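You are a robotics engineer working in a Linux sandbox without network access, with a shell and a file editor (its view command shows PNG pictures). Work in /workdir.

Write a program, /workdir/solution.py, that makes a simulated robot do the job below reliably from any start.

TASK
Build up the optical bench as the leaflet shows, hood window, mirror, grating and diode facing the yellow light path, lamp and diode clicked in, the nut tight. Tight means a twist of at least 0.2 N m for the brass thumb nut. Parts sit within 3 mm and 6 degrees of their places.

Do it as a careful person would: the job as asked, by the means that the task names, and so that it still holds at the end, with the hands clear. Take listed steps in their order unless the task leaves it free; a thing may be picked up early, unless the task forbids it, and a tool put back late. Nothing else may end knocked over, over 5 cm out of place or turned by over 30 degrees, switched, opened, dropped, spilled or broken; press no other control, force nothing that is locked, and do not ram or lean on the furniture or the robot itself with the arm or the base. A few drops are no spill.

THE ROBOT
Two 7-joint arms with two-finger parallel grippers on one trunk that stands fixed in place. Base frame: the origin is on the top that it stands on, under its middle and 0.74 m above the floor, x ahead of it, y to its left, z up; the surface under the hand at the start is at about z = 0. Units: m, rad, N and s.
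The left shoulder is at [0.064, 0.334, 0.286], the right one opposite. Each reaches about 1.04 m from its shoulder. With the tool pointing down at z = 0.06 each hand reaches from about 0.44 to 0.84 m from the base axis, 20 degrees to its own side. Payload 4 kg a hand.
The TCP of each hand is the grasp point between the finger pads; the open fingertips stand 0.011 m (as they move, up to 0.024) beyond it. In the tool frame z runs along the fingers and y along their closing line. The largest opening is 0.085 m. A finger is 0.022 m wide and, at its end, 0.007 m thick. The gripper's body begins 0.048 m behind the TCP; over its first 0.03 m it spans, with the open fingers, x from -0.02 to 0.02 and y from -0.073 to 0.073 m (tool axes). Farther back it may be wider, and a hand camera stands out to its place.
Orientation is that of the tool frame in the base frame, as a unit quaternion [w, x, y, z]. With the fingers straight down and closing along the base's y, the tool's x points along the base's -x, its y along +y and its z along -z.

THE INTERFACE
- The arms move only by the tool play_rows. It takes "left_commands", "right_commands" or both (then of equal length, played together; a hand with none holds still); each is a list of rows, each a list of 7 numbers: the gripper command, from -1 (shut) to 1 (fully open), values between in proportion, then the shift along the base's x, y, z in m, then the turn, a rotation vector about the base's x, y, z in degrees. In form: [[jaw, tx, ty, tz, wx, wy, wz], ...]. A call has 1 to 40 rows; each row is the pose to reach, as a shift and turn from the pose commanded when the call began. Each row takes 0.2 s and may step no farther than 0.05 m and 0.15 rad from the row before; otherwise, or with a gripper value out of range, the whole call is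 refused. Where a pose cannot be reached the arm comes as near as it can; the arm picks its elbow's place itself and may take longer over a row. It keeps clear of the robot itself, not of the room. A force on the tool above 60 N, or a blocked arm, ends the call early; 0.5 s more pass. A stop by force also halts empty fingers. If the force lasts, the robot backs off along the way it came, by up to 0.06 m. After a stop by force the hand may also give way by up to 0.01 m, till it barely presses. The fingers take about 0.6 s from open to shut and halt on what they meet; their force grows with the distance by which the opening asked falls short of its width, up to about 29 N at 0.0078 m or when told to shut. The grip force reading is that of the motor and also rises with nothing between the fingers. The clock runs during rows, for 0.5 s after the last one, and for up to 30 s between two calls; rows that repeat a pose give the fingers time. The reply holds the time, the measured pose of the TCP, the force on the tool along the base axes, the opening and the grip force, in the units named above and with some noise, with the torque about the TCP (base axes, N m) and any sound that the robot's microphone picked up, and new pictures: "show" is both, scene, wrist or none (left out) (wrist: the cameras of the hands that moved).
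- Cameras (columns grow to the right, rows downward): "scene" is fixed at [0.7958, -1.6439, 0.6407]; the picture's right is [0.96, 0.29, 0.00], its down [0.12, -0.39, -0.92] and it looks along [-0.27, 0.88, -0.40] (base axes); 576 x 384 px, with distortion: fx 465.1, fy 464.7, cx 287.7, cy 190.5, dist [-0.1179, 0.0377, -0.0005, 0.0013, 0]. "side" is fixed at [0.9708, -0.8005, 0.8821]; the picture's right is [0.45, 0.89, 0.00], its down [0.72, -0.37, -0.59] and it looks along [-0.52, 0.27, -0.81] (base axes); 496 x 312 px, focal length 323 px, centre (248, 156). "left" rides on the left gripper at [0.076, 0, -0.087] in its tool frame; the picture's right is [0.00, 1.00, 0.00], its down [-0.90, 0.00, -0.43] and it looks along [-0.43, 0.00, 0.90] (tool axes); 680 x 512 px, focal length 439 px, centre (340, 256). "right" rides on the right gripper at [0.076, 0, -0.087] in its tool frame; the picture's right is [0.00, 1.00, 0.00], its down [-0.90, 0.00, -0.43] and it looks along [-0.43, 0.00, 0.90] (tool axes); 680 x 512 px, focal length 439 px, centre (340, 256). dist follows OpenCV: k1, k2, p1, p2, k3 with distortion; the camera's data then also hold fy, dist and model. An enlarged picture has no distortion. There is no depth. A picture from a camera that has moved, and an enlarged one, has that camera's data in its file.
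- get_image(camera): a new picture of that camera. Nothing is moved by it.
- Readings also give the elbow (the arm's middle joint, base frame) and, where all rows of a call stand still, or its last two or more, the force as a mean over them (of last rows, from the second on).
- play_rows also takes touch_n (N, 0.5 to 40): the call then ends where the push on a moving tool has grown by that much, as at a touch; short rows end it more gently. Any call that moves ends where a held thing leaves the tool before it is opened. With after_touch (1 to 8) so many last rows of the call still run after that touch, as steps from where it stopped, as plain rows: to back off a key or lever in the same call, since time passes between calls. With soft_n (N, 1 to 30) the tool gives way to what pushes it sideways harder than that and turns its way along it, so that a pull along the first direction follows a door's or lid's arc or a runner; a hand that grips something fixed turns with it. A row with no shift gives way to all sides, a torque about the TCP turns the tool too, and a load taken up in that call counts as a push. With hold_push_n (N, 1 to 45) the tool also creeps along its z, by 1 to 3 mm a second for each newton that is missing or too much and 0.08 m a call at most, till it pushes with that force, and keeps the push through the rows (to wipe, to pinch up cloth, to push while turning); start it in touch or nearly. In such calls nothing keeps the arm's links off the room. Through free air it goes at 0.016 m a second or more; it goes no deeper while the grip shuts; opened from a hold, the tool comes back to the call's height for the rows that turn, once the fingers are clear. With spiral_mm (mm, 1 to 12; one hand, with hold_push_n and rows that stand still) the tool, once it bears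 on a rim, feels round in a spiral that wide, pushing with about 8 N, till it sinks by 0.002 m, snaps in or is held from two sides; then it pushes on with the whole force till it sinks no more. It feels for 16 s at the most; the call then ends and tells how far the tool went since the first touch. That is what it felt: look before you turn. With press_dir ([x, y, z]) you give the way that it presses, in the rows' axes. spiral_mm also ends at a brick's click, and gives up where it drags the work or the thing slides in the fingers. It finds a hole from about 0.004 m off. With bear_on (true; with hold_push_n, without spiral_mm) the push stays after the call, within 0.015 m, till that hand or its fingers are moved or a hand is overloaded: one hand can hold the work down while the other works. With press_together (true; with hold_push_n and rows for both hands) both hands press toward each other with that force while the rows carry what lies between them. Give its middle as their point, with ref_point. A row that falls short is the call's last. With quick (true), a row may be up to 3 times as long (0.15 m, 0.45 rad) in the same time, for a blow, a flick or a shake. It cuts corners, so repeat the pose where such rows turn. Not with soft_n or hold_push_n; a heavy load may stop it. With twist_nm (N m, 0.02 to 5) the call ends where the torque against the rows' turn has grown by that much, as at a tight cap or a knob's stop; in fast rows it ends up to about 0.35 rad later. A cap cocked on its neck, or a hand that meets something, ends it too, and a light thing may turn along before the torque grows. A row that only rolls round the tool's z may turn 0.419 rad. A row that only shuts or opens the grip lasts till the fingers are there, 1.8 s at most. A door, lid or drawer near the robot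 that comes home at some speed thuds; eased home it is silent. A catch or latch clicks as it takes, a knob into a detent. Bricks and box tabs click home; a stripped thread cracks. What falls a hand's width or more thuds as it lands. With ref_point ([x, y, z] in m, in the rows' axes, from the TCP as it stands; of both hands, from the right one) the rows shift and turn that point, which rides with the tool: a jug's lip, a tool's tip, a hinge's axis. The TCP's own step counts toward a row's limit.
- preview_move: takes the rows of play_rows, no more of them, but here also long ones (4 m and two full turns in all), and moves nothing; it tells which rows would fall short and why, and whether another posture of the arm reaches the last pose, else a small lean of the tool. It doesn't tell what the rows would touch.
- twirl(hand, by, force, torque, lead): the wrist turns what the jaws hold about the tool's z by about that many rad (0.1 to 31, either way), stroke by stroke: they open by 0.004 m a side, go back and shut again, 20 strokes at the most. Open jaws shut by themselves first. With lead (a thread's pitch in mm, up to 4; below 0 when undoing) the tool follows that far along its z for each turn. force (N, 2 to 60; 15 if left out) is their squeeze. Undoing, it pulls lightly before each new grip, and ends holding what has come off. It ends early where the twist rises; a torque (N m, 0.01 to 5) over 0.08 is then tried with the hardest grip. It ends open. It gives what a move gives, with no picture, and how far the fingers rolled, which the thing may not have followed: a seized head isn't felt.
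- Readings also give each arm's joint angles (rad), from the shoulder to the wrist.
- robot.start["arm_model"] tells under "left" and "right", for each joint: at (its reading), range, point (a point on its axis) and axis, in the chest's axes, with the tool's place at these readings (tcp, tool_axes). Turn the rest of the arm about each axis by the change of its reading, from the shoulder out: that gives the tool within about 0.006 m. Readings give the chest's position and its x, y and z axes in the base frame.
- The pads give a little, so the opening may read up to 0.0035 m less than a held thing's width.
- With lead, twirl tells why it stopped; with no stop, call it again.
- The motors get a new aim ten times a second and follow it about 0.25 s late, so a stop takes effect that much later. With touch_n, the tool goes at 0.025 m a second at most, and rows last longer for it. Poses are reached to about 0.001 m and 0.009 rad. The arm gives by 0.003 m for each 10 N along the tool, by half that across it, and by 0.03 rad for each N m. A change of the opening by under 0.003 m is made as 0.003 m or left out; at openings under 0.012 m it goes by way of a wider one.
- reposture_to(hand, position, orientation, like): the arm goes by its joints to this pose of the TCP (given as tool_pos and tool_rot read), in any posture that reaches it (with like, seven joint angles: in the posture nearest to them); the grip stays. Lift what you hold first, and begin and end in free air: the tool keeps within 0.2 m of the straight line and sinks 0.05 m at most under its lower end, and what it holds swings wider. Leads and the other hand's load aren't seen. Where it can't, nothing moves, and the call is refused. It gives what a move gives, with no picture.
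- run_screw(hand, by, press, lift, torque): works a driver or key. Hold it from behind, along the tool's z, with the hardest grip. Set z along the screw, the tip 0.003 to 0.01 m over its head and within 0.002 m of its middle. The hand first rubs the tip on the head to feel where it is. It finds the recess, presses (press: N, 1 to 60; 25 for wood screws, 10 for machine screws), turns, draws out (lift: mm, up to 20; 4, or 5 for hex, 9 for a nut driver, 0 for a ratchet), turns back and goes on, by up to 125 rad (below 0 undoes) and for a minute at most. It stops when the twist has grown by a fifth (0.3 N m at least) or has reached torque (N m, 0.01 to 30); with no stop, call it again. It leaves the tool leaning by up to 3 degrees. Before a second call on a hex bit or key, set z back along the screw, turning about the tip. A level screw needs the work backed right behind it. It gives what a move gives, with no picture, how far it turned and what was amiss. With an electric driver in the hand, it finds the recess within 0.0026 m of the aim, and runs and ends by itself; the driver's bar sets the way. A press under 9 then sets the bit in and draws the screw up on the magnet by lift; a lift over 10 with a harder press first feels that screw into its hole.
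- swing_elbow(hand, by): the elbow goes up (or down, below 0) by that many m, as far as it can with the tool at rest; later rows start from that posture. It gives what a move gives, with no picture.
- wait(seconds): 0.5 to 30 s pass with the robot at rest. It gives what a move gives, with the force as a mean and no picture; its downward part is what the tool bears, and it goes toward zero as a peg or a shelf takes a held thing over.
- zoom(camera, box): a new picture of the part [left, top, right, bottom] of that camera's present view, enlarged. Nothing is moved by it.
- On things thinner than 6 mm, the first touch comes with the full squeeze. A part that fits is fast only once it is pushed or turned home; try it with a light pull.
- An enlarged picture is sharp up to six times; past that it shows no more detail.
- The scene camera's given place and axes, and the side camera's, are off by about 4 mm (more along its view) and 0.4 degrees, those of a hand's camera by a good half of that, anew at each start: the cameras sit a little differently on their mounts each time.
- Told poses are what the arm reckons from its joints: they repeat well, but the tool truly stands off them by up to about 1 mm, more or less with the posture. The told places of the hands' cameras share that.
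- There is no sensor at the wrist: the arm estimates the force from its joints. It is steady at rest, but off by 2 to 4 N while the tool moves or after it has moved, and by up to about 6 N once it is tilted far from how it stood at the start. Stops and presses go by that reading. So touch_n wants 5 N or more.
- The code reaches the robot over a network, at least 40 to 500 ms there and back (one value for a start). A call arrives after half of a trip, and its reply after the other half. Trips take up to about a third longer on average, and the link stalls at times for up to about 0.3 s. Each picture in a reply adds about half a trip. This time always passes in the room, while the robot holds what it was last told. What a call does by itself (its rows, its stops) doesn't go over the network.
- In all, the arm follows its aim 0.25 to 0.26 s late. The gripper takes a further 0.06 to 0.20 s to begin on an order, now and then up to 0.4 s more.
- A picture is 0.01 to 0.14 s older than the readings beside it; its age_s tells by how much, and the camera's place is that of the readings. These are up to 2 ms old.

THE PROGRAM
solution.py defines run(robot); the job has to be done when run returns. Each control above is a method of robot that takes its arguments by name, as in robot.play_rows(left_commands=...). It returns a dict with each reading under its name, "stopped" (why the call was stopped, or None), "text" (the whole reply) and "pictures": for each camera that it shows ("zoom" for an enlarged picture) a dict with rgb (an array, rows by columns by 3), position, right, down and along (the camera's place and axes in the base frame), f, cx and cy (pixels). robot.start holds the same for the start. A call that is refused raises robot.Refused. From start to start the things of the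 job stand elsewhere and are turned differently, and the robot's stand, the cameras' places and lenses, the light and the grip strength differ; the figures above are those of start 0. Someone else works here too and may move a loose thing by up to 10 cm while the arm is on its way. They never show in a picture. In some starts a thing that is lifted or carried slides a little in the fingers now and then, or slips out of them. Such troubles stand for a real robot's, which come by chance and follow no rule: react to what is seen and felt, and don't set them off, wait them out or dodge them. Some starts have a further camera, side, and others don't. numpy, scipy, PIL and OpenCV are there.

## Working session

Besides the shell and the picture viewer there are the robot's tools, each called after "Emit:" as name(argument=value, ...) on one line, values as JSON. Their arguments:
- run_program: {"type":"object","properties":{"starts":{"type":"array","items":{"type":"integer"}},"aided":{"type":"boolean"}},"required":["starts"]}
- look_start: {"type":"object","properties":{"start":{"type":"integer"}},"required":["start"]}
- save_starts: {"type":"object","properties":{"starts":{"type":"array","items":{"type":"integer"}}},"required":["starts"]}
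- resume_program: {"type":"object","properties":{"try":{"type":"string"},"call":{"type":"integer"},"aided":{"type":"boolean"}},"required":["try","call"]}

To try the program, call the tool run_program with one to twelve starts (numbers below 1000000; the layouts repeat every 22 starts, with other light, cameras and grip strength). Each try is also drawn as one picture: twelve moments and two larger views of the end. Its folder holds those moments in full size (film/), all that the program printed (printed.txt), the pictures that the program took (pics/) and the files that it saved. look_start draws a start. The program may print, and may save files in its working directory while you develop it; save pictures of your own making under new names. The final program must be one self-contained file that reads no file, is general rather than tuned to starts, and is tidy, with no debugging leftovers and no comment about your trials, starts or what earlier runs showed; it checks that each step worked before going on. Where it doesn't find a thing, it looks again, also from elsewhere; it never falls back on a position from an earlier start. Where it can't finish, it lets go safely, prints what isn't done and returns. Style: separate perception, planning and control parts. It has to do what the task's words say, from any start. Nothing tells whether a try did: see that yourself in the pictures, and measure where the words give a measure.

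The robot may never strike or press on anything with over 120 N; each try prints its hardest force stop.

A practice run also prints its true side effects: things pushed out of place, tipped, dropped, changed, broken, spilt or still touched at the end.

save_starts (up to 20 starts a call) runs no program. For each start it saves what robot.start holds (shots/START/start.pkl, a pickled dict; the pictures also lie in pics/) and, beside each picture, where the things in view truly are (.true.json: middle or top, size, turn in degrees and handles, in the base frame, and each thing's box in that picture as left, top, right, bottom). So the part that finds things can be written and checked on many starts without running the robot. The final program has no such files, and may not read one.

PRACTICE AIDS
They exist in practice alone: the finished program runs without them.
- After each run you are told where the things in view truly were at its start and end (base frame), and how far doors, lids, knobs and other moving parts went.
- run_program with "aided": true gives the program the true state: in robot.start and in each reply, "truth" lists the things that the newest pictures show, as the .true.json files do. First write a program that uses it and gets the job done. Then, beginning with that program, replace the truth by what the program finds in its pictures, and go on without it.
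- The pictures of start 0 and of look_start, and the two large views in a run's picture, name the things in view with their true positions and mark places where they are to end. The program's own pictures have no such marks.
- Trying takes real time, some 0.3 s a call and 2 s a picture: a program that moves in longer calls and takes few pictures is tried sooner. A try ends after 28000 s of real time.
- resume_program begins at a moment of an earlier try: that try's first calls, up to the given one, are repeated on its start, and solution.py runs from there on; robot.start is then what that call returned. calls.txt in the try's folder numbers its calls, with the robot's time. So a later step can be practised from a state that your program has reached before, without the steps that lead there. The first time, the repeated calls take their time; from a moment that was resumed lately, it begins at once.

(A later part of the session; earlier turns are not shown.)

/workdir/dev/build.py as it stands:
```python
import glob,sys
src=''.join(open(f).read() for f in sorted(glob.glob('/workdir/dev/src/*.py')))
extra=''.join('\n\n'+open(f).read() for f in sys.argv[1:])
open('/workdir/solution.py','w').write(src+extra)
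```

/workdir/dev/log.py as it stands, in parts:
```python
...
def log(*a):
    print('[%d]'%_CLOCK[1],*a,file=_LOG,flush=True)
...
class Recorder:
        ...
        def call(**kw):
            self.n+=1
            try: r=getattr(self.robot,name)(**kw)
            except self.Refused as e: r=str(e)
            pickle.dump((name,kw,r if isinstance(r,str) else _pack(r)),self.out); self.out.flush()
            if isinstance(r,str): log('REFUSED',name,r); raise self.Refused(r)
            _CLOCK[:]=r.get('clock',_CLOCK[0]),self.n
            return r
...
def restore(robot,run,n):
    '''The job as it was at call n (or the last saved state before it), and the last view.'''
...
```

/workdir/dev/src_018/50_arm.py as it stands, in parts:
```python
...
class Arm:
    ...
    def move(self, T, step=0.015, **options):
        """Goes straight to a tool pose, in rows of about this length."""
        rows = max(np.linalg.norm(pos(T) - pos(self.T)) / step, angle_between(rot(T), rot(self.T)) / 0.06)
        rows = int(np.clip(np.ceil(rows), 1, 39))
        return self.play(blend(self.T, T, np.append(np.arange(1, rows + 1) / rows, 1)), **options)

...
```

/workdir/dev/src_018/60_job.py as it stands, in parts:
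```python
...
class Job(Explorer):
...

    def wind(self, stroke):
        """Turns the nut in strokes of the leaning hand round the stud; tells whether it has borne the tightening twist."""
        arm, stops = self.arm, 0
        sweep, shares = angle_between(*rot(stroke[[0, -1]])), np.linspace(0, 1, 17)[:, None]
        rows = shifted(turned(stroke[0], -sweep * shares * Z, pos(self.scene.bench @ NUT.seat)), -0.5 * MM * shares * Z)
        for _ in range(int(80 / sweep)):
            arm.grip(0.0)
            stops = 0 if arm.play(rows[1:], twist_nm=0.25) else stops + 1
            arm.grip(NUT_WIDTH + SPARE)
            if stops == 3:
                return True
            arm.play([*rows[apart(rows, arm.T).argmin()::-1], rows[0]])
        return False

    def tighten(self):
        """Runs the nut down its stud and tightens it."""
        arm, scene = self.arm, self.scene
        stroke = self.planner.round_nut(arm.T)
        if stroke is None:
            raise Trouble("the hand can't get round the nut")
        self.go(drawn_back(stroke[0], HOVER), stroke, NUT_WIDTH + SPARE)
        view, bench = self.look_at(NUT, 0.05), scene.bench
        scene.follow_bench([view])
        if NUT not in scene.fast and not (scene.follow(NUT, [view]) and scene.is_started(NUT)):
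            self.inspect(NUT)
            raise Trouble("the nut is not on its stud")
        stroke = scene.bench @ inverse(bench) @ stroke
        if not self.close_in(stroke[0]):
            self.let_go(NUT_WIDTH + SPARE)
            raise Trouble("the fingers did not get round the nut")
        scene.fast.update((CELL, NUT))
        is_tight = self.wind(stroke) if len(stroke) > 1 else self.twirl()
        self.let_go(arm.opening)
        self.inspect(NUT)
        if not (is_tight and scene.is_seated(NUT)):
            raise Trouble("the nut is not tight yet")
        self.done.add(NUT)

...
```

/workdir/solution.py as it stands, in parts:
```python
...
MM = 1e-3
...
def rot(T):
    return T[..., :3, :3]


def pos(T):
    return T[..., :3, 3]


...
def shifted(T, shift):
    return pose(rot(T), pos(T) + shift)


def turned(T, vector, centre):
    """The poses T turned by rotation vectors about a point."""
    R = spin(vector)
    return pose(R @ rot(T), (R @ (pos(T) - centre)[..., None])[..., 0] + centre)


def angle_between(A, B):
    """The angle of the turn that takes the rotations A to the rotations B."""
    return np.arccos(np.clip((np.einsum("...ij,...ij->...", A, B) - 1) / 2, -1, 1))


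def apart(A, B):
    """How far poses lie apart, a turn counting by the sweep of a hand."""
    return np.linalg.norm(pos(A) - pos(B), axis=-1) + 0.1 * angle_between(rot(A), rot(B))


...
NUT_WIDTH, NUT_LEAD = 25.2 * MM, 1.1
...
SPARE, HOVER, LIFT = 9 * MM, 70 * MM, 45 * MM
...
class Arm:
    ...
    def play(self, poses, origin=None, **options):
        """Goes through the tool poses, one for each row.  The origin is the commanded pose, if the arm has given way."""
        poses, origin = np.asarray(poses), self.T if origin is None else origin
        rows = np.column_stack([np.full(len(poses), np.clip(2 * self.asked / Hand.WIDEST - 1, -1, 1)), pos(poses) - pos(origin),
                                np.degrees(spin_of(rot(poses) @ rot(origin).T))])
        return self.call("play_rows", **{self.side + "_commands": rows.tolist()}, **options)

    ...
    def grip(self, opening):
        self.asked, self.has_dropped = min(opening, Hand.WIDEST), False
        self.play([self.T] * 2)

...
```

```bash
cd /workdir && grep "stroke\|twist\|TEXT\|review" runs/020_start59/log.txt | cut -c1-110 | paste - - | cut -c1-200
```

```text
[7]   stroke left 0.01 F [0.2 1.2 4. ] w25.6 ['[-0.02, 0.09, 0.17]'] 	[7] twist 0.35 total 1.6
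[11]   stroke left 0.00 F [ 0.5 -3.2  2.3] w25.3 ['[-0.2, -0.04, -0.01]'] 	[11] twist 0.35 total 3.2
[15]   stroke left 0.01 F [1.6 0.1 5.1] w25.3 ['[-0.3, 0.12, 0.13]'] 	[15] twist 0.35 total 4.8
[19]   stroke left 0.01 F [-1.1 -0.6  1.9] w25.3 ['[-0.26, 0.0, 0.13]'] 	[19] twist 0.35 total 6.4
[23]   stroke left 0.00 F [ 1.6 -3.8  1.2] w25.3 ['[-0.06, 0.1, 0.18]'] 	[23] twist 0.35 total 8.0
[27]   stroke left 0.00 F [ 1.8 -3.9  1.2] w25.3 ['[-0.2, 0.05, 0.21]'] 	[27] twist 0.35 total 9.6
[31]   stroke left 0.00 F [-2.   0.1  1.5] w25.3 ['[-0.32, 0.01, 0.24]'] 	[31] twist 0.35 total 11.2
[35]   stroke left 0.01 F [-0.4 -3.1  2.8] w25.3 ['[-0.45, 0.1, 0.14]'] 	[35] twist 0.35 total 12.8
[39]   stroke left 0.01 F [-1.1  0.   1.1] w25.3 ['[-0.21, 0.03, 0.09]'] 	[39] twist 0.35 total 14.4
[43]   stroke left 0.00 F [-0.5 -1.2  1.6] w25.3 ['[-0.11, -0.14, -0.01]'] 	[43] twist 0.35 total 16.0
[47]   stroke left 0.00 F [-1.1  1.7  1.3] w25.3 ['[-0.14, 0.08, -0.01]'] 	[47] twist 0.35 total 17.6
[51]   stroke left 0.00 F [-1.3 -1.5  3.6] w25.3 ['[-0.27, 0.25, 0.3]'] 	[51] twist 0.35 total 19.2
[55]   stroke left 0.00 F [-0.5 -3.3  1.6] w25.3 ['[-0.21, 0.01, 0.02]'] 	[55] twist 0.35 total 20.8
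[59]   stroke left 0.00 F [-0.2 -1.1  0.6] w25.3 ['[0.07, 0.27, 0.2]'] 	[59] twist 0.35 total 22.4
[63]   stroke left 0.01 F [-2.4 -1.6  5.4] w25.3 ['[-0.1, -0.17, 0.0]'] 	[63] twist 0.35 total 24.0
[67]   stroke left 0.00 F [ 1.  -0.6  5.3] w25.3 ['[-0.18, 0.11, 0.17]'] 	[67] twist 0.35 total 25.6
[71]   stroke left 0.01 F [ 1.3 -3.7  7.4] w25.3 ['[0.03, 0.06, 0.23]'] 	[71] twist 0.35 total 27.2
[75]   stroke left 0.00 F [-2.7 -3.  -5.5] w25.3 ['[-0.27, 0.05, 0.32]'] 	[75] twist 0.35 total 28.8
[79]   stroke left 0.01 F [-1.  -1.2  9.1] w25.3 ['[-0.25, 0.26, 0.24]'] 	[79] twist 0.35 total 30.4
[83]   stroke left 0.01 F [-3.  -3.6 -5.8] w25.3 ['[-0.22, 0.09, 0.1]'] 	[83] twist 0.35 total 32.0
[87]   stroke left 0.01 F [ 0.9 -1.6  8.1] w25.3 ['[-0.21, 0.14, 0.23]'] 	[87] twist 0.35 total 33.6
[91]   stroke left 0.00 F [-1.2  1.8 -3. ] w25.3 ['[-0.21, 0.09, 0.16]'] 	[91] twist 0.35 total 35.2
[95]   stroke left 0.01 F [-2.1 -1.2  6.7] w25.3 ['[0.05, -0.09, 0.2]'] 	[95] twist 0.35 total 36.8
[99]   stroke left 0.01 F [-3.5  0.8 -5.9] w25.3 ['[-0.24, -0.01, 0.09]'] 	[99] twist 0.35 total 38.4
[103]   stroke left 1.03 F [2.5 0.  0.1] w25.3 ['[-0.17, 0.15, 0.27]'] stopped in row 7 (right hand): the torq	[103] twist 0.35 total 39.0
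[107]   stroke left 0.00 F [-2.1 -0.7  1.4] w25.3 ['[-0.23, -0.01, 0.16]'] 	[107] twist 0.35 total 40.6
[111]   stroke left 1.48 F [-0.5 -0.5  0. ] w25.6 ['[-0.01, 0.02, 0.02]'] stopped in row 3 (right hand): the t	[111] twist 0.35 total 40.7
[115]   stroke left 0.99 F [1.  0.3 0.3] w25.3 ['[-0.16, 0.21, 0.02]'] stopped in row 7 (right hand): the torq	[115] twist 0.35 total 41.3
[119]   stroke left 0.90 F [0.2 0.6 0.4] w25.6 ['[-0.21, 0.04, 0.13]'] stopped in row 9 (right hand): the torq	[119] twist 0.35 total 42.0
[123]   stroke left 0.96 F [0.8 0.1 0.1] w25.3 ['[-0.21, -0.2, 0.18]'] stopped in row 8 (right hand): the torq	[123] twist 0.35 total 42.6
[127]   stroke left 1.49 F [1.7 0.2 2.3] w25.3 ['[-0.33, -0.11, 0.33]'] stopped in row 3 (right hand): the tor	[127] twist 0.35 total 42.8
[131]   stroke left 1.35 F [0.1 0.8 0.9] w26.0 ['[-0.23, -0.01, 0.09]'] stopped in row 3 (right hand): the tor	[131] twist 0.35 total 43.0
[135]   stroke left 0.95 F [ 1.1 -1.4  1.5] w25.3 ['[-0.2, -0.01, 0.08]'] stopped in row 8 (right hand): the t	[135] twist 0.35 total 43.6
[139]   stroke left 0.96 F [ 0.2 -0.3  2.3] w25.3 ['[-0.29, -0.16, 0.03]'] stopped in row 8 (right hand): the 	[139] twist 0.35 total 44.3
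[143]   stroke left 0.84 F [ 1.9 -0.3  0.9] w25.6 ['[-0.17, 0.2, 0.08]'] stopped in row 9 (right hand): the to	[143] twist 0.35 total 45.0
[147]   stroke left 0.01 F [-1.5  0.2  1.2] w25.6 ['[-0.14, 0.27, 0.2]'] 	[147] twist 0.35 total 46.6
[151]   stroke left 1.44 F [0.5 2.1 0.3] w25.3 ['[-0.35, -0.1, 0.21]'] stopped in row 4 (right hand): the torq	[151] twist 0.25 total 46.8
[155]   stroke left 1.47 F [0.8 2.1 1.5] w25.3 ['[-0.26, -0.22, 0.06]'] stopped in row 3 (right hand): the tor	[155] twist 0.25 total 46.9
[159]   stroke left 0.41 F [ 0.2 -1.6  0.9] w25.3 ['[-0.04, -0.06, 0.13]'] stopped in row 13 (right hand): the	[159] twist 0.25 total 48.1
[163]   stroke left 1.45 F [0.7 0.8 0.9] w25.3 ['[-0.15, -0.22, 0.1]'] stopped in row 3 (right hand): the torq	[163] twist 0.25 total 48.3
[167]   stroke left 1.46 F [0.4 1.1 0.9] w25.3 ['[-0.09, -0.13, 0.0]'] stopped in row 3 (right hand): the torq	[167] twist 0.25 total 48.4
[171]   stroke left 1.40 F [0.7 0.1 1.5] w25.6 ['[-0.31, -0.09, 0.19]'] stopped in row 4 (right hand): the tor	[171] twist 0.3 total 48.6
[175]   stroke left 1.45 F [ 1.9 -0.4  0. ] w25.3 ['[-0.16, 0.19, 0.11]'] stopped in row 3 (right hand): the t	[175] twist 0.3 total 48.8
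[179]   stroke left 1.39 F [1.  0.  0.5] w25.6 ['[0.05, -0.08, 0.08]'] stopped in row 4 (right hand): the torq	[179] twist 0.3 total 49.0
[183]   stroke left 1.43 F [ 1.2 -0.5 -0.2] w25.3 ['[-0.03, 0.1, 0.08]'] stopped in row 4 (right hand): the to	[183] twist 0.3 total 49.2
[187]   stroke left 0.00 F [-0.5 -0.1  1.4] w25.6 ['[-0.31, 0.19, 0.16]'] 	[187] twist 0.45 total 50.7
[191]   stroke left 0.00 F [-3.9 -0.4 -0.1] w25.6 ['[-0.12, -0.05, 0.19]'] 	[191] twist 0.45 total 52.4
[195]   stroke left 0.01 F [-2.1  1.5  1.7] w25.6 ['[-0.27, -0.06, 0.23]'] 	[195] twist 0.45 total 53.9
[199]   stroke left 0.33 F [ 1.8 -0.8  0.5] w25.6 ['[-0.13, 0.04, 0.25]'] stopped in row 14 (right hand): the 	[199] twist 0.45 total 55.2
[210]  review nut True m1.12 [-0.1  0.  -5.9] 1.5deg low 49.1 misfit [-0.   0.1 -0.1] 0.0	
```

```bash
cd /workdir && python3 - <<'EOF'
p='dev/src/60_job.py'; s=open(p).read()
old=s[s.index('    def wind(self, stroke):'):s.index('    def tighten(self):')]
new='''    def wind(self, stroke):
        """Turns the nut in strokes of the leaning hand round the stud; tells whether it has borne the tightening twist.

        The twist reads unsteadily while the whole arm moves, so it has to stop most of the latest strokes.
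        """
        arm, stops = self.arm, collections.deque(maxlen=6)
        sweep, shares = angle_between(*rot(stroke[[0, -1]])), np.linspace(0, 1, 17)[:, None]
        rows = shifted(turned(stroke[0], -sweep * shares * Z, pos(self.scene.bench @ NUT.seat)), -0.5 * MM * shares * Z)
        for _ in range(int(80 / sweep)):
            arm.grip(0.0)
            stops.append(not arm.play(rows[1:], twist_nm=0.33))
            arm.grip(NUT_WIDTH + SPARE)
            if sum(stops) >= 4:
                return True
            arm.play([*rows[apart(rows, arm.T).argmin()::-1], rows[0]])
        return False

'''
open(p,'w').write(s.replace(old,new))
EOF
python3 dev/build.py dev/log.py && python3 -c "import ast;ast.parse(open('solution.py').read())"
```

```text
(no output)
```

Emit:
run_program(starts=[42,43,44,45,48,49,50,54])

```text
start 42: the program ran to its end; ended at 1207 s after 441 calls; force stops 0; side effects: none; picture: runs/021_start42/film.png
truly, at the start (base frame, m): optical bench middle [0.447, -0.623, 0.031], turned 135.0 degrees; red lens holder middle [0.211, -0.343, 0.007], turned -105.0 degrees; brass slit plate middle [0.387, -0.4, 0.028], turned 33.0 degrees; blue mirror holder middle [0.649, -0.777, 0.028], turned -160.0 degrees; green grating holder middle [0.612, -0.624, 0.017], turned 45.0 degrees; flow cell middle [0.772, -0.791, 0.021], turned -154.0 degrees; lamp hood middle [0.34, -0.336, 0.041], turned -147.0 degrees; diode board middle [0.592, -0.756, 0.01], turned -114.0 degrees; deuterium lamp middle [0.286, -0.29, 0.016], turned 161.0 degrees; brass thumb nut middle [0.682, -0.63, 0.009], turned -41.0 degrees; pump leaflet middle [0.457, 0.174, 0.133], turned -45.0 degrees; lamp caddy middle [0.336, -0.38, 0.009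], turned -57.0 degrees; scrap tray middle [0.43, -0.178, 0.011], turned -45.0 degrees; optics leaflet middle [0.71, -0.358, 0.133], turned -44.0 degrees; wash housing middle [0.232, 0.136, 0.015], turned -45.0 degrees
truly, at the end (base frame, m): optical bench middle [0.447, -0.623, 0.031], turned 135.0 degrees; red lens holder middle [0.444, -0.665, 0.035], turned -45.0 degrees; brass slit plate middle [0.412, -0.634, 0.035], turned -45.0 degrees; blue mirror holder middle [0.371, -0.591, 0.035], turned 0.0 degrees; green grating holder middle [0.413, -0.548, 0.035], turned -90.0 degrees; flow cell middle [0.466, -0.595, 0.032], turned 135.0 degrees; lamp hood middle [0.481, -0.702, 0.048], turned 135.0 degrees; diode board middle [0.513, -0.647, 0.037], turned 135.0 degrees; deuterium lamp middle [0.482, -0.704, 0.044], turned 178.0 degrees; brass thumb nut middle [0.478, -0.584, 0.056], turned -77.0 degrees; optics leaflet middle [0.71, -0.358, 0.133], turned -44.0 degrees; lamp caddy middle [0.336, -0.38, 0.009], turned -57.0 degrees
Trying again: the hood has left the hand.
Trying again: stopped (right hand): the held thing left the tool; the commanded pose is now the measured one.
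The bench is built up.
sim 1207s real 2143s cpu 191s 354MB

start 43: the program ran to its end; ended at 933 s after 304 calls; force stops 0; side effects: none; picture: runs/021_start43/film.png
truly, at the start (base frame, m): optical bench middle [0.458, -0.562, 0.031], turned -161.0 degrees; red lens holder middle [0.292, -0.456, 0.02], turned 98.0 degrees; brass slit plate middle [0.369, -0.315, 0.028], turned 50.0 degrees; blue mirror holder middle [0.689, -0.786, 0.028], turned -70.0 degrees; green grating holder middle [0.541, -0.703, 0.02], turned -39.0 degrees; flow cell middle [0.687, -0.686, 0.025], turned -47.0 degrees; lamp hood middle [0.305, -0.267, 0.041], turned -130.0 degrees; diode board middle [0.709, -0.73, 0.014], turned -146.0 degrees; deuterium lamp middle [0.38, -0.359, 0.019], turned 33.0 degrees; brass thumb nut middle [0.61, -0.78, 0.008], turned -127.0 degrees; scrap tray middle [0.395, -0.143, 0.011], turned -45.0 degrees; pump leaflet middle [0.422, 0.21, 0.133], turned -45.0 degrees; optics leaflet middle [0.638, -0.35, 0.133], turned -43.0 degrees; steel head block middle [0.16, 0.134, 0.023], turned -45.0 degrees; wash housing middle [0.197, 0.171, 0.015], turned -45.0 degrees; clamp bar middle [0.126, 0.1, 0.013], turned -45.0 degrees
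truly, at the end (base frame, m): optical bench middle [0.458, -0.561, 0.031], turned -161.0 degrees; red lens holder middle [0.494, -0.582, 0.035], turned -161.0 degrees; brass slit plate middle [0.451, -0.598, 0.035], turned 19.0 degrees; blue mirror holder middle [0.395, -0.616, 0.035], turned 64.0 degrees; green grating holder middle [0.376, -0.559, 0.035], turned -26.0 degrees; flow cell middle [0.442, -0.531, 0.032], turned -161.0 degrees; lamp hood middle [0.543, -0.566, 0.048], turned -161.0 degrees; diode board middle [0.508, -0.512, 0.037], turned -161.0 degrees; deuterium lamp middle [0.546, -0.565, 0.044], turned -7.0 degrees; brass thumb nut middle [0.436, -0.516, 0.056], turned -52.0 degrees
The bench is built up.
sim 933s real 1746s cpu 142s 364MB

start 44: the program ran to its end; ended at 919 s after 284 calls; force stops 0; side effects: none; picture: runs/021_start44/film.png
truly, at the start (base frame, m): optical bench middle [0.436, -0.565, 0.031], turned -131.0 degrees; red lens holder middle [0.202, -0.372, 0.02], turned 30.0 degrees; brass slit plate middle [0.358, -0.349, 0.028], turned 37.0 degrees; blue mirror holder middle [0.639, -0.631, 0.028], turned -122.0 degrees; green grating holder middle [0.655, -0.697, 0.028], turned -136.0 degrees; flow cell middle [0.741, -0.692, 0.025], turned 47.0 degrees; lamp hood middle [0.289, -0.245, 0.041], turned 131.0 degrees; diode board middle [0.601, -0.595, 0.01], turned 131.0 degrees; deuterium lamp middle [0.369, -0.425, 0.012], turned -26.0 degrees; brass thumb nut middle [0.599, -0.729, 0.009], turned 22.0 degrees; optics leaflet middle [0.662, -0.315, 0.133], turned -43.0 degrees; pump leaflet middle [0.422, 0.21, 0.133], turned -45.0 degrees; lamp caddy middle [0.306, -0.332, 0.009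], turned -53.0 degrees; mirror caddy middle [0.667, -0.684, 0.009], turned -32.0 degrees; scrap tray middle [0.395, -0.143, 0.011], turned -45.0 degrees; steel head block middle [0.16, 0.134, 0.023], turned -45.0 degrees
truly, at the end (base frame, m): optical bench middle [0.436, -0.564, 0.031], turned -131.0 degrees; red lens holder middle [0.479, -0.564, 0.035], turned -131.0 degrees; brass slit plate middle [0.449, -0.599, 0.035], turned 48.0 degrees; blue mirror holder middle [0.408, -0.642, 0.035], turned 94.0 degrees; green grating holder middle [0.363, -0.604, 0.035], turned 4.0 degrees; flow cell middle [0.406, -0.547, 0.032], turned -131.0 degrees; lamp hood middle [0.512, -0.525, 0.048], turned -131.0 degrees; diode board middle [0.455, -0.496, 0.037], turned -131.0 degrees; deuterium lamp middle [0.514, -0.523, 0.044], turned 8.0 degrees; brass thumb nut middle [0.394, -0.536, 0.056], turned -27.0 degrees; optics leaflet middle [0.662, -0.315, 0.133], turned -43.0 degrees; lamp caddy middle [0.306, -0.332, 0.009], turned -53.0 degrees
The bench is built up.
sim 919s real 1649s cpu 132s 353MB

start 45: the program ran to its end; ended at 1024 s after 371 calls; force stops 0; side effects: none; picture: runs/021_start45/film.png
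truly, at the start (base frame, m): optical bench middle [0.454, -0.655, 0.031], turned -49.0 degrees; red lens holder middle [0.273, -0.363, 0.02], turned 96.0 degrees; brass slit plate middle [0.421, -0.428, 0.028], turned 45.0 degrees; blue mirror holder middle [0.591, -0.715, 0.008], turned 150.0 degrees; green grating holder middle [0.7, -0.636, 0.02], turned -165.0 degrees; flow cell middle [0.756, -0.869, 0.017], turned 136.0 degrees; lamp hood middle [0.317, -0.254, 0.021], turned -152.0 degrees; diode board middle [0.68, -0.713, 0.016], turned -121.0 degrees; deuterium lamp middle [0.424, -0.359, 0.012], turned -162.0 degrees; brass thumb nut middle [0.69, -0.796, 0.016], turned -136.0 degrees; pump leaflet middle [0.493, 0.139, 0.133], turned -45.0 degrees; lamp caddy middle [0.366, -0.419, 0.009], turned -45.0 degrees; scrap tray middle [0.465, -0.214, 0.011], turned -45.0 degrees; mirror caddy middle [0.713, -0.741, 0.009], turned -31.0 degrees; optics leaflet middle [0.743, -0.395, 0.133], turned -55.0 degrees; wash housing middle [0.267, 0.1, 0.015], turned -45.0 degrees
truly, at the end (base frame, m): optical bench middle [0.453, -0.655, 0.031], turned -49.0 degrees; red lens holder middle [0.459, -0.613, 0.035], turned -48.0 degrees; brass slit plate middle [0.49, -0.648, 0.035], turned -49.0 degrees; blue mirror holder middle [0.528, -0.693, 0.035], turned 176.0 degrees; green grating holder middle [0.483, -0.732, 0.035], turned 86.0 degrees; flow cell middle [0.433, -0.681, 0.032], turned -49.0 degrees; lamp hood middle [0.427, -0.574, 0.048], turned -50.0 degrees; diode board middle [0.389, -0.627, 0.037], turned -49.0 degrees; deuterium lamp middle [0.424, -0.572, 0.044], turned -145.0 degrees; brass thumb nut middle [0.42, -0.692, 0.056], turned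 -42.0 degrees
The bench is built up.
sim 1024s real 1800s cpu 160s 361MB

start 48: the program ran to its end; ended at 1807 s after 551 calls; force stops 0; side effects: none; picture: runs/021_start48/film.png
truly, at the start (base frame, m): optical bench middle [0.437, -0.55, 0.031], turned 43.0 degrees; red lens holder middle [0.323, -0.413, 0.028], turned 61.0 degrees; brass slit plate middle [0.338, -0.385, 0.028], turned 55.0 degrees; blue mirror holder middle [0.74, -0.738, 0.02], turned 99.0 degrees; green grating holder middle [0.523, -0.684, 0.028], turned 133.0 degrees; flow cell middle [0.626, -0.7, 0.025], turned -36.0 degrees; lamp hood middle [0.342, -0.223, 0.033], turned 59.0 degrees; diode board middle [0.667, -0.737, 0.014], turned -93.0 degrees; deuterium lamp middle [0.205, -0.364, 0.021], turned -18.0 degrees; brass thumb nut middle [0.631, -0.565, 0.008], turned -149.0 degrees; lamp caddy middle [0.283, -0.385, 0.009], turned -35.0 degrees; optics leaflet middle [0.655, -0.326, 0.133], turned -46.0 degrees; scrap tray middle [0.399, -0.139, 0.011], turned -43.0 degrees; pump leaflet middle [0.422, 0.21, 0.133], turned -45.0 degrees; steel head block middle [0.16, 0.134, 0.023], turned -45.0 degrees; mirror caddy middle [0.599, -0.723, 0.009], turned -36.0 degrees
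truly, at the end (base frame, m): optical bench middle [0.437, -0.551, 0.031], turned 43.0 degrees; red lens holder middle [0.395, -0.546, 0.035], turned 42.0 degrees; brass slit plate middle [0.429, -0.515, 0.035], turned 42.0 degrees; blue mirror holder middle [0.473, -0.476, 0.035], turned -92.0 degrees; green grating holder middle [0.514, -0.52, 0.035], turned 177.0 degrees; flow cell middle [0.464, -0.571, 0.032], turned 43.0 degrees; lamp hood middle [0.359, -0.581, 0.048], turned 42.0 degrees; diode board middle [0.411, -0.616, 0.037], turned 42.0 degrees; deuterium lamp middle [0.355, -0.583, 0.044], turned -149.0 degrees; brass thumb nut middle [0.476, -0.583, 0.056], turned -168.0 degrees; lamp caddy middle [0.283, -0.385, 0.009], turned -35.0 degrees; optics leaflet middle [0.655, -0.326, 0.133], turned -46.0 degrees
Trying again: stopped (right hand): the held thing left the tool; the commanded pose is now the measured one.
Trying again: the mirror has left the hand.
Trying again: the mirror has left the hand.
Trying again: the grating is not where it was.
Trying again: the nut is not tight yet.
Trying again: the nut is not tight yet.
The bench is built up.
sim 1806s real 3396s cpu 193s 354MB

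start 49: the program ran to its end; ended at 1328 s after 455 calls; force stops 0; side effects: none; picture: runs/021_start49/film.png
truly, at the start (base frame, m): optical bench middle [0.42, -0.566, 0.031], turned -35.0 degrees; red lens holder middle [0.378, -0.298, 0.007], turned -33.0 degrees; brass slit plate middle [0.333, -0.334, 0.028], turned 53.0 degrees; blue mirror holder middle [0.609, -0.583, 0.024], turned -105.0 degrees; green grating holder middle [0.562, -0.755, 0.01], turned 30.0 degrees; flow cell middle [0.751, -0.683, 0.022], turned 18.0 degrees; lamp hood middle [0.168, -0.489, 0.033], turned -31.0 degrees; diode board middle [0.682, -0.611, 0.009], turned 84.0 degrees; deuterium lamp middle [0.188, -0.311, 0.021], turned 48.0 degrees; brass thumb nut middle [0.643, -0.81, 0.008], turned -105.0 degrees; pump leaflet middle [0.422, 0.21, 0.133], turned -45.0 degrees; scrap tray middle [0.395, -0.143, 0.011], turned -45.0 degrees; mirror caddy middle [0.642, -0.694, 0.009], turned -45.0 degrees; optics leaflet middle [0.658, -0.326, 0.133], turned -54.0 degrees; lamp caddy middle [0.278, -0.332, 0.009], turned -37.0 degrees; steel head block middle [0.16, 0.134, 0.023], turned -45.0 degrees
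truly, at the end (base frame, m): optical bench middle [0.419, -0.567, 0.031], turned -35.0 degrees; red lens holder middle [0.414, -0.525, 0.035], turned 145.0 degrees; brass slit plate middle [0.452, -0.551, 0.035], turned -35.0 degrees; blue mirror holder middle [0.5, -0.586, 0.035], turned -170.0 degrees; green grating holder middle [0.466, -0.634, 0.035], turned 101.0 degrees; flow cell middle [0.405, -0.598, 0.032], turned -35.0 degrees; lamp hood middle [0.373, -0.495, 0.048], turned -36.0 degrees; diode board middle [0.35, -0.555, 0.037], turned -35.0 degrees; deuterium lamp middle [0.37, -0.494, 0.044], turned -97.0 degrees; brass thumb nut middle [0.396, -0.611, 0.056], turned -31.0 degrees; optics leaflet middle [0.658, -0.326, 0.133], turned -54.0 degrees; lamp caddy middle [0.277, -0.332, 0.009], turned -37.0 degrees
Trying again: stopped (right hand): the held thing left the tool; the commanded pose is now the measured one.
Trying again: stopped (right hand): the held thing left the tool; the commanded pose is now the measured one.
The bench is built up.
sim 1328s real 2264s cpu 208s 391MB

start 50: the program ran to its end; ended at 952 s after 340 calls; force stops 0; side effects: none; picture: runs/021_start50/film.png
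truly, at the start (base frame, m): optical bench middle [0.476, -0.534, 0.031], turned 29.0 degrees; red lens holder middle [0.259, -0.431, 0.02], turned -162.0 degrees; brass slit plate middle [0.35, -0.357, 0.028], turned 45.0 degrees; blue mirror holder middle [0.667, -0.61, 0.028], turned -25.0 degrees; green grating holder middle [0.61, -0.562, 0.01], turned 118.0 degrees; flow cell middle [0.672, -0.66, 0.025], turned -53.0 degrees; lamp hood middle [0.425, -0.361, 0.033], turned -149.0 degrees; diode board middle [0.727, -0.672, 0.012], turned 21.0 degrees; deuterium lamp middle [0.34, -0.274, 0.017], turned 39.0 degrees; brass thumb nut middle [0.551, -0.679, 0.011], turned -116.0 degrees; scrap tray middle [0.395, -0.143, 0.011], turned -45.0 degrees; pump leaflet middle [0.422, 0.21, 0.133], turned -45.0 degrees; steel head block middle [0.16, 0.134, 0.023], turned -45.0 degrees; wash housing middle [0.197, 0.171, 0.015], turned -45.0 degrees; clamp bar middle [0.126, 0.1, 0.013], turned -45.0 degrees; optics leaflet middle [0.648, -0.352, 0.133], turned -46.0 degrees
truly, at the end (base frame, m): optical bench middle [0.477, -0.534, 0.031], turned 29.0 degrees; red lens holder middle [0.437, -0.519, 0.035], turned -151.0 degrees; brass slit plate middle [0.476, -0.497, 0.035], turned 28.0 degrees; blue mirror holder middle [0.528, -0.469, 0.035], turned -105.0 degrees; green grating holder middle [0.558, -0.522, 0.035], turned 164.0 degrees; flow cell middle [0.498, -0.559, 0.032], turned 29.0 degrees; lamp hood middle [0.392, -0.545, 0.048], turned 30.0 degrees; diode board middle [0.435, -0.591, 0.037], turned 29.0 degrees; deuterium lamp middle [0.389, -0.546, 0.044], turned -98.0 degrees; brass thumb nut middle [0.506, -0.574, 0.056], turned 66.0 degrees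; optics leaflet middle [0.648, -0.352, 0.133], turned -46.0 degrees; mirror caddy middle [0.639, -0.675, 0.009], turned -53.0 degrees; lamp caddy middle [0.296, -0.348, 0.009], turned -45.0 degrees
Trying again: stopped (right hand): the held thing left the tool; the commanded pose is now the measured one.
The bench is built up.
sim 952s real 1740s cpu 153s 353MB

start 54: the program ran to its end; ended at 1380 s after 449 calls; force stops 0; side effects: none; picture: runs/021_start54/film.png
truly, at the start (base frame, m): optical bench middle [0.537, -0.601, 0.031], turned -152.0 degrees; red lens holder middle [0.441, -0.491, 0.02], turned 0.0 degrees; brass slit plate middle [0.424, -0.395, 0.028], turned 54.0 degrees; blue mirror holder middle [0.666, -0.713, 0.028], turned 65.0 degrees; green grating holder middle [0.615, -0.797, 0.01], turned 78.0 degrees; flow cell middle [0.833, -0.774, 0.017], turned 37.0 degrees; lamp hood middle [0.318, -0.319, 0.041], turned -172.0 degrees; diode board middle [0.742, -0.874, 0.009], turned -45.0 degrees; deuterium lamp middle [0.26, -0.416, 0.017], turned -88.0 degrees; brass thumb nut middle [0.685, -0.663, 0.011], turned -55.0 degrees; pump leaflet middle [0.493, 0.139, 0.133], turned -45.0 degrees; scrap tray middle [0.465, -0.214, 0.011], turned -45.0 degrees; wash housing middle [0.267, 0.1, 0.015], turned -45.0 degrees; steel head block middle [0.231, 0.064, 0.023], turned -45.0 degrees
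truly, at the end (base frame, m): optical bench middle [0.537, -0.6, 0.031], turned -153.0 degrees; red lens holder middle [0.577, -0.616, 0.035], turned -152.0 degrees; brass slit plate middle [0.536, -0.637, 0.035], turned 28.0 degrees; blue mirror holder middle [0.483, -0.663, 0.035], turned 72.0 degrees; green grating holder middle [0.455, -0.609, 0.035], turned -17.0 degrees; flow cell middle [0.516, -0.573, 0.032], turned -153.0 degrees; lamp hood middle [0.621, -0.592, 0.048], turned -153.0 degrees; diode board middle [0.58, -0.544, 0.037], turned -153.0 degrees; deuterium lamp middle [0.625, -0.591, 0.044], turned -83.0 degrees; brass thumb nut middle [0.509, -0.558, 0.056], turned 161.0 degrees; lamp caddy middle [0.369, -0.394, 0.009], turned -36.0 degrees
Trying again: stopped in row 29 (right hand): the held thing left the tool; the commanded pose is now the measured one.
Trying again: the hood has left the hand.
The bench is built up.
sim 1380s real 2285s cpu 190s 348MB
```

```bash
cd /workdir; grep -n "rolled\|== tighten\|review nut\|PRINT" runs/021_start48/log.txt | cut -c1-220
```

```text
145:[171] PRINT Trying again: stopped (right hand): the held thing left the tool; the commanded pose is now the measured one.
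162:[186] PRINT Trying again: the mirror has left the hand.
179:[201] PRINT Trying again: the mirror has left the hand.
248:[287] PRINT Trying again: the grating is not where it was.
424:[485] == tighten t1212
430:[491]   TEXT fingers rolled: 16.232 | strokes: 6
431:[492]   TEXT fingers rolled: 15.708 | strokes: 6
432:[493]   TEXT fingers rolled: 8.814 | strokes: 8 | stopped: it turns too hard, or the strokes slip, at about 0.36 N m
433:[494]   TEXT fingers rolled: 0.593 | strokes: 1
434:[495]   TEXT fingers rolled: 0.593 | strokes: 2
435:[496]   TEXT fingers rolled: 0.593 | strokes: 1
440:[505]  review nut True m1.45 [-0.3 -0.  -6.3] 0.5deg low 49.0 misfit [-0.1  0.1  0.1] 0.0
441:[505] PRINT Trying again: the nut is not tight yet.
444:[505] == tighten t1472
450:[512]   TEXT fingers rolled: 6.493 | strokes: 8 | stopped: it turns too hard, or the strokes slip, at about 0.45 N m
451:[513]   TEXT fingers rolled: 0.593 | strokes: 1
452:[514]   TEXT fingers rolled: 0.593 | strokes: 1
453:[515]   TEXT fingers rolled: 0.593 | strokes: 1
458:[524]  review nut True m1.41 [ 0.1  0.  -0.2] 0.0deg low 48.6 misfit [ 0.   0.1 -0.1] 0.0
459:[524] PRINT Trying again: the nut is not tight yet.
462:[524] == tighten t1584
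468:[531]   TEXT fingers rolled: 12.566 | strokes: 7
469:[532]   TEXT fingers rolled: 5.184 | strokes: 10 | stopped: it turns too hard, or the strokes slip, at about 0.45 N m
470:[533]   TEXT fingers rolled: 0.593 | strokes: 1
471:[534]   TEXT fingers rolled: 0.593 | strokes: 1
472:[535]   TEXT fingers rolled: 0.332 | strokes: 2 | stopped: the twist at the wrist rose to the torque asked for
477:[544]  review nut True m1.33 [-0.  -0.1 -0. ] 0.0deg low 48.9 misfit [-0.1  0.1 -0.1] 0.0
485:[551] PRINT The bench is built up.
```

```bash
cd /workdir && for s in 42 43 44 45 49 50 54; do echo "== $s"; grep "rolled" runs/021_start$s/log.txt | cut -c1-140; done
```

```text
== 42
[420]   TEXT fingers rolled: 15.184 | strokes: 6
[421]   TEXT fingers rolled: 15.708 | strokes: 6
[422]   TEXT fingers rolled: 7.33 | strokes: 6 | stopped: it turns too hard, or the strokes slip, at about 0.37 N m
[423]   TEXT fingers rolled: 0.593 | strokes: 2
[424]   TEXT fingers rolled: 0.593 | strokes: 2
[425]   TEXT fingers rolled: 0.314 | strokes: 2 | stopped: the twist at the wrist rose to the torque asked for
== 43
[282]   TEXT fingers rolled: 15.708 | strokes: 6
[283]   TEXT fingers rolled: 15.708 | strokes: 6
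[284]   TEXT fingers rolled: 7.924 | strokes: 6
[285]   TEXT fingers rolled: 0.157 | strokes: 3 | stopped: it turns too hard, or the strokes slip, at about 0.40 N m
[286]   TEXT fingers rolled: 0.593 | strokes: 1
[287]   TEXT fingers rolled: 0.593 | strokes: 2
[288]   TEXT fingers rolled: 0.035 | strokes: 2 | stopped: the twist at the wrist rose to the torque asked for
== 44
[263]   TEXT fingers rolled: 14.661 | strokes: 6
[264]   TEXT fingers rolled: 15.708 | strokes: 6
[265]   TEXT fingers rolled: 8.831 | strokes: 6
[266]   TEXT fingers rolled: 0.157 | strokes: 3 | stopped: it turns too hard, or the strokes slip, at about 0.37 N m
[267]   TEXT fingers rolled: 0.593 | strokes: 1
[268]   TEXT fingers rolled: 0.332 | strokes: 2 | stopped: the twist at the wrist rose to the torque asked for
== 45
[352]   TEXT fingers rolled: 17.977 | strokes: 6
[353]   TEXT fingers rolled: 15.882 | strokes: 6
[354]   TEXT fingers rolled: 4.503 | strokes: 6 | stopped: it turns too hard, or the strokes slip, at about 0.53 N m
[355]   TEXT fingers rolled: 0.017 | strokes: 2 | stopped: the twist at the wrist rose to the torque asked for
== 49
[433]   TEXT fingers rolled: 14.312 | strokes: 6
[434]   TEXT fingers rolled: 15.708 | strokes: 6
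[435]   TEXT fingers rolled: 9.425 | strokes: 7
[436]   TEXT fingers rolled: 1.187 | strokes: 4 | stopped: it turns too hard, or the strokes slip, at about 0.38 N m
[437]   TEXT fingers rolled: 0.593 | strokes: 1
[438]   TEXT fingers rolled: 0.593 | strokes: 2
[439]   TEXT fingers rolled: 0.157 | strokes: 2 | stopped: the twist at the wrist rose to the torque asked for
== 50
[319]   TEXT fingers rolled: 17.977 | strokes: 6
[320]   TEXT fingers rolled: 15.708 | strokes: 6
[321]   TEXT fingers rolled: 4.503 | strokes: 5 | stopped: it turns too hard, or the strokes slip, at about 0.40 N m
[322]   TEXT fingers rolled: 0.593 | strokes: 1
[323]   TEXT fingers rolled: 0.593 | strokes: 2
[324]   TEXT fingers rolled: 0.175 | strokes: 2 | stopped: the twist at the wrist rose to the torque asked for
== 54
[430]   TEXT fingers rolled: 14.137 | strokes: 6
[431]   TEXT fingers rolled: 15.708 | strokes: 6
[432]   TEXT fingers rolled: 8.674 | strokes: 7 | stopped: it turns too hard, or the strokes slip, at about 0.38 N m
[433]   TEXT fingers rolled: 0.017 | strokes: 2 | stopped: the twist at the wrist rose to the torque asked for
```

```bash
cd /workdir && cat > /tmp/exp_tw.py <<'EOF'
def main(robot):
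    job,_=restore(robot,'021_start48',493)
    arm=job.arm
    arm.call('wait',seconds=1)
    def tz(): return float(re.findall(arm.side+r'_ft_torque: \[(.*)\]',arm.text)[0].split(',')[2])
    def roll(name,step,n):
        out=[]
        for _ in range(n):
            T=turned(arm.T,step*Z,pos(arm.T))
            arm.play([T]*4); out.append(tz())
        log(name,out,'w%.1f'%(arm.opening*1e3),re.findall(arm.side+r'_finger_force: (.*)',arm.text))
    arm.grip(NUT_WIDTH+SPARE)
    roll('free tighten',-0.05,8); roll('free loosen',0.05,8)
    arm.grip(NUT_WIDTH-3*MM)
    roll('soft tighten',-0.05,8)
    arm.grip(NUT_WIDTH+SPARE); roll('free loosen',0.1,4)
    arm.grip(0.0)
    roll('hard tighten',-0.04,16)
    arm.grip(NUT_WIDTH+SPARE); roll('free loosen',0.16,4)
    for t in (0.35,0.3,0.27,0.24,0.24,0.2):
        arm.call('twirl',hand=arm.side,by=0.6,torque=t,force=60); log('torque',t)
    arm.grip(NUT_WIDTH+SPARE); roll('free loosen',0.05,3)
    arm.grip(0.0)
    roll('hard loosen',0.02,20)
EOF
python3 dev/build.py dev/log.py /tmp/exp_tw.py
```

```text
(no output)
```

Emit:
resume_program(try="021_start48", call=493)

```text
start 48: the program ran to its end; ended at 1644 s after 85 calls; force stops 0; side effects: ob nut is still touched; picture: runs/022_start48/film.png
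truly, at the start (base frame, m): optical bench middle [0.437, -0.55, 0.031], turned 43.0 degrees; red lens holder middle [0.323, -0.413, 0.028], turned 61.0 degrees; brass slit plate middle [0.338, -0.385, 0.028], turned 55.0 degrees; blue mirror holder middle [0.74, -0.738, 0.02], turned 99.0 degrees; green grating holder middle [0.523, -0.684, 0.028], turned 133.0 degrees; flow cell middle [0.626, -0.7, 0.025], turned -36.0 degrees; lamp hood middle [0.342, -0.223, 0.033], turned 59.0 degrees; diode board middle [0.667, -0.737, 0.014], turned -93.0 degrees; deuterium lamp middle [0.205, -0.364, 0.021], turned -18.0 degrees; brass thumb nut middle [0.631, -0.565, 0.008], turned -149.0 degrees; lamp caddy middle [0.283, -0.385, 0.009], turned -35.0 degrees; optics leaflet middle [0.655, -0.326, 0.133], turned -46.0 degrees; scrap tray middle [0.399, -0.139, 0.011], turned -43.0 degrees; pump leaflet middle [0.422, 0.21, 0.133], turned -45.0 degrees; steel head block middle [0.16, 0.134, 0.023], turned -45.0 degrees; mirror caddy middle [0.599, -0.723, 0.009], turned -36.0 degrees
truly, at the end (base frame, m): optical bench middle [0.437, -0.55, 0.031], turned 43.0 degrees; red lens holder middle [0.395, -0.546, 0.035], turned 43.0 degrees; brass slit plate middle [0.429, -0.515, 0.035], turned 42.0 degrees; blue mirror holder middle [0.473, -0.476, 0.035], turned -92.0 degrees; green grating holder middle [0.514, -0.519, 0.035], turned 178.0 degrees; flow cell middle [0.465, -0.571, 0.032], turned 43.0 degrees; lamp hood middle [0.359, -0.581, 0.048], turned 42.0 degrees; diode board middle [0.411, -0.616, 0.037], turned 42.0 degrees; deuterium lamp middle [0.355, -0.582, 0.044], turned -149.0 degrees; brass thumb nut middle [0.476, -0.583, 0.056], turned -158.0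 degrees; mirror caddy middle [0.598, -0.722, 0.009], turned -35.0 degrees; lamp caddy middle [0.283, -0.385, 0.009], turned -35.0 degrees; optics leaflet middle [0.655, -0.326, 0.133], turned -46.0 degrees; manifold lid middle [0.847, -0.581, 0.028], turned -135.0 degrees
sim 1644s real 461s cpu 2s 104MB
```

```bash
cd /workdir && cut -c1-250 runs/022_start48/log.txt
```

```text
[2]   grip 34.2 -> 33.9 F [-1.7  2.4  0.3]
[10] free tighten [-0.09, -0.09, -0.06, -0.05, 0.0, -0.03, -0.06, -0.01] w33.9 ['0.0']
[18] free loosen [-0.02, -0.01, -0.07, -0.09, -0.11, -0.04, 0.02, -0.04] w33.9 ['0.1']
[19]   grip 22.2 -> 25.2 F [-1.4  2.  -0.3]
[27] soft tighten [0.16, 0.07, 0.06, -0.09, -0.08, -0.16, -0.13, 0.0] w25.5 ['15.5']
[28]   grip 34.2 -> 34.7 F [-0.4  2.4  1.1]
[32] free loosen [0.02, -0.07, -0.09, -0.08] w34.7 ['0.1']
[33]   grip 0.0 -> 25.2 F [-1.7  1.6  1.6]
[49] hard tighten [0.08, 0.03, 0.15, 0.1, 0.09, 0.16, -0.03, 0.05, 0.06, 0.1, 0.05, 0.0, 0.13, 0.12, 0.25, 0.1] w25.5 ['26.8']
[50]   grip 34.2 -> 34.3 F [-2.   3.   0.1]
[54] free loosen [0.01, -0.06, -0.05, 0.02] w34.3 ['0.0']
[55]   TEXT fingers rolled: 0.593 | strokes: 1
[55] torque 0.35
[56]   TEXT fingers rolled: 0.593 | strokes: 2
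[56] torque 0.3
[57]   TEXT fingers rolled: 0.593 | strokes: 2
[57] torque 0.27
[58]   TEXT fingers rolled: 0.035 | strokes: 2 | stopped: the twist at the wrist rose to the torque asked for
[58] torque 0.24
[59]   TEXT fingers rolled: 0.017 | strokes: 2 | stopped: the twist at the wrist rose to the torque asked for
[59] torque 0.24
[60]   TEXT fingers rolled: 0.593 | strokes: 2
[60] torque 0.2
[61]   grip 34.2 -> 34.3 F [-0.4  2.8 -1. ]
[64] free loosen [0.0, -0.04, -0.02] w34.3 ['0.1']
[65]   grip 0.0 -> 24.8 F [1.  1.1 0.6]
[85] hard loosen [-0.2, -0.18, -0.05, -0.2, -0.24, -0.22, -0.18, -0.22, -0.1, -0.26, -0.25, -0.18, -0.13, -0.15, -0.15, -0.19, -0.19, -0.19, -0.12, -0.12] w25.9 ['27.2']
```

```bash
cd /workdir && cat > /tmp/exp_tw.py <<'EOF'
def main(robot):
    job,_=restore(robot,'021_start48',492)
    arm=job.arm
    arm.call('wait',seconds=1)
    def tz(): return float(re.findall(arm.side+r'_ft_torque: \[(.*)\]',arm.text)[0].split(',')[2])
    def nut(full=False):
        r=robot.zoom(camera=arm.side,box=[240,250,440,400])
        e=[t for t in r.get('truth') or [] if 'nut' in str(t.get('name'))]
        if full: log(e, r['text'])
        return e and {k:v for k,v in e[0].items() if k in('turn','turn_deg','turned','middle','yaw','yaw_deg')}
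    nut(True)
    def roll(name,step,n,**o):
        for _ in range(n):
            T=turned(arm.T,step*Z,pos(arm.T))
            arm.play([T],**o); a=tz(); arm.call('wait',seconds=0.5)
            log(name,'hand %.1f'%np.degrees(np.arctan2(arm.T[1,1],arm.T[0,1])),a,tz(),nut(),'F',arm.force,'w%.1f'%(arm.opening*1e3))
    for k in range(4):
        arm.grip(NUT_WIDTH+SPARE)
        arm.move(turned(arm.T,(1.2 if k==0 else 2.4)*Z,pos(arm.T)))
        arm.move(shifted(arm.T,-0.3*MM*Z))
        arm.grip(0.0)
        roll('hard',-0.4 if k<2 else -0.2,6 if k<2 else 12)
    arm.grip(NUT_WIDTH+SPARE)
    arm.move(turned(arm.T,1.2*Z,pos(arm.T)))
    for t in (0.35,0.3,0.27,0.24):
        arm.call('twirl',hand=arm.side,by=0.6,torque=t,force=60); log('torque',t,nut())
    arm.grip(0.0)
    roll('loosen',0.1,10)
EOF
python3 dev/build.py dev/log.py /tmp/exp_tw.py
```

```text
(no output)
```

Emit:
resume_program(try="021_start48", call=492, aided=true)

```text
start 48: the program ran to its end; ended at 1626 s after 167 calls; force stops 0; side effects: ob nut is still touched; picture: runs/023_start48/film.png
truly, at the start (base frame, m): optical bench middle [0.437, -0.55, 0.031], turned 43.0 degrees; red lens holder middle [0.323, -0.413, 0.028], turned 61.0 degrees; brass slit plate middle [0.338, -0.385, 0.028], turned 55.0 degrees; blue mirror holder middle [0.74, -0.738, 0.02], turned 99.0 degrees; green grating holder middle [0.523, -0.684, 0.028], turned 133.0 degrees; flow cell middle [0.626, -0.7, 0.025], turned -36.0 degrees; lamp hood middle [0.342, -0.223, 0.033], turned 59.0 degrees; diode board middle [0.667, -0.737, 0.014], turned -93.0 degrees; deuterium lamp middle [0.205, -0.364, 0.021], turned -18.0 degrees; brass thumb nut middle [0.631, -0.565, 0.008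], turned -149.0 degrees; lamp caddy middle [0.283, -0.385, 0.009], turned -35.0 degrees; optics leaflet middle [0.655, -0.326, 0.133], turned -46.0 degrees; scrap tray middle [0.399, -0.139, 0.011], turned -43.0 degrees; pump leaflet middle [0.422, 0.21, 0.133], turned -45.0 degrees; steel head block middle [0.16, 0.134, 0.023], turned -45.0 degrees; mirror caddy middle [0.599, -0.723, 0.009], turned -36.0 degrees
truly, at the end (base frame, m): optical bench middle [0.437, -0.551, 0.031], turned 42.0 degrees; red lens holder middle [0.394, -0.546, 0.035], turned 42.0 degrees; brass slit plate middle [0.429, -0.516, 0.035], turned 42.0 degrees; blue mirror holder middle [0.473, -0.477, 0.035], turned -92.0 degrees; green grating holder middle [0.514, -0.521, 0.035], turned 177.0 degrees; flow cell middle [0.464, -0.572, 0.032], turned 42.0 degrees; lamp hood middle [0.358, -0.581, 0.048], turned 42.0 degrees; diode board middle [0.41, -0.617, 0.037], turned 42.0 degrees; deuterium lamp middle [0.355, -0.583, 0.044], turned -149.0 degrees; brass thumb nut middle [0.475, -0.585, 0.057], turned -120.0 degrees; mirror caddy middle [0.598, -0.722, 0.009], turned -35.0 degrees; lamp caddy middle [0.283, -0.385, 0.009], turned -35.0 degrees; optics leaflet middle [0.655, -0.326, 0.133], turned -46.0 degrees; manifold lid middle [0.847, -0.581, 0.028], turned -135.0 degrees
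sim 1625s real 707s cpu 4s 107MB
```

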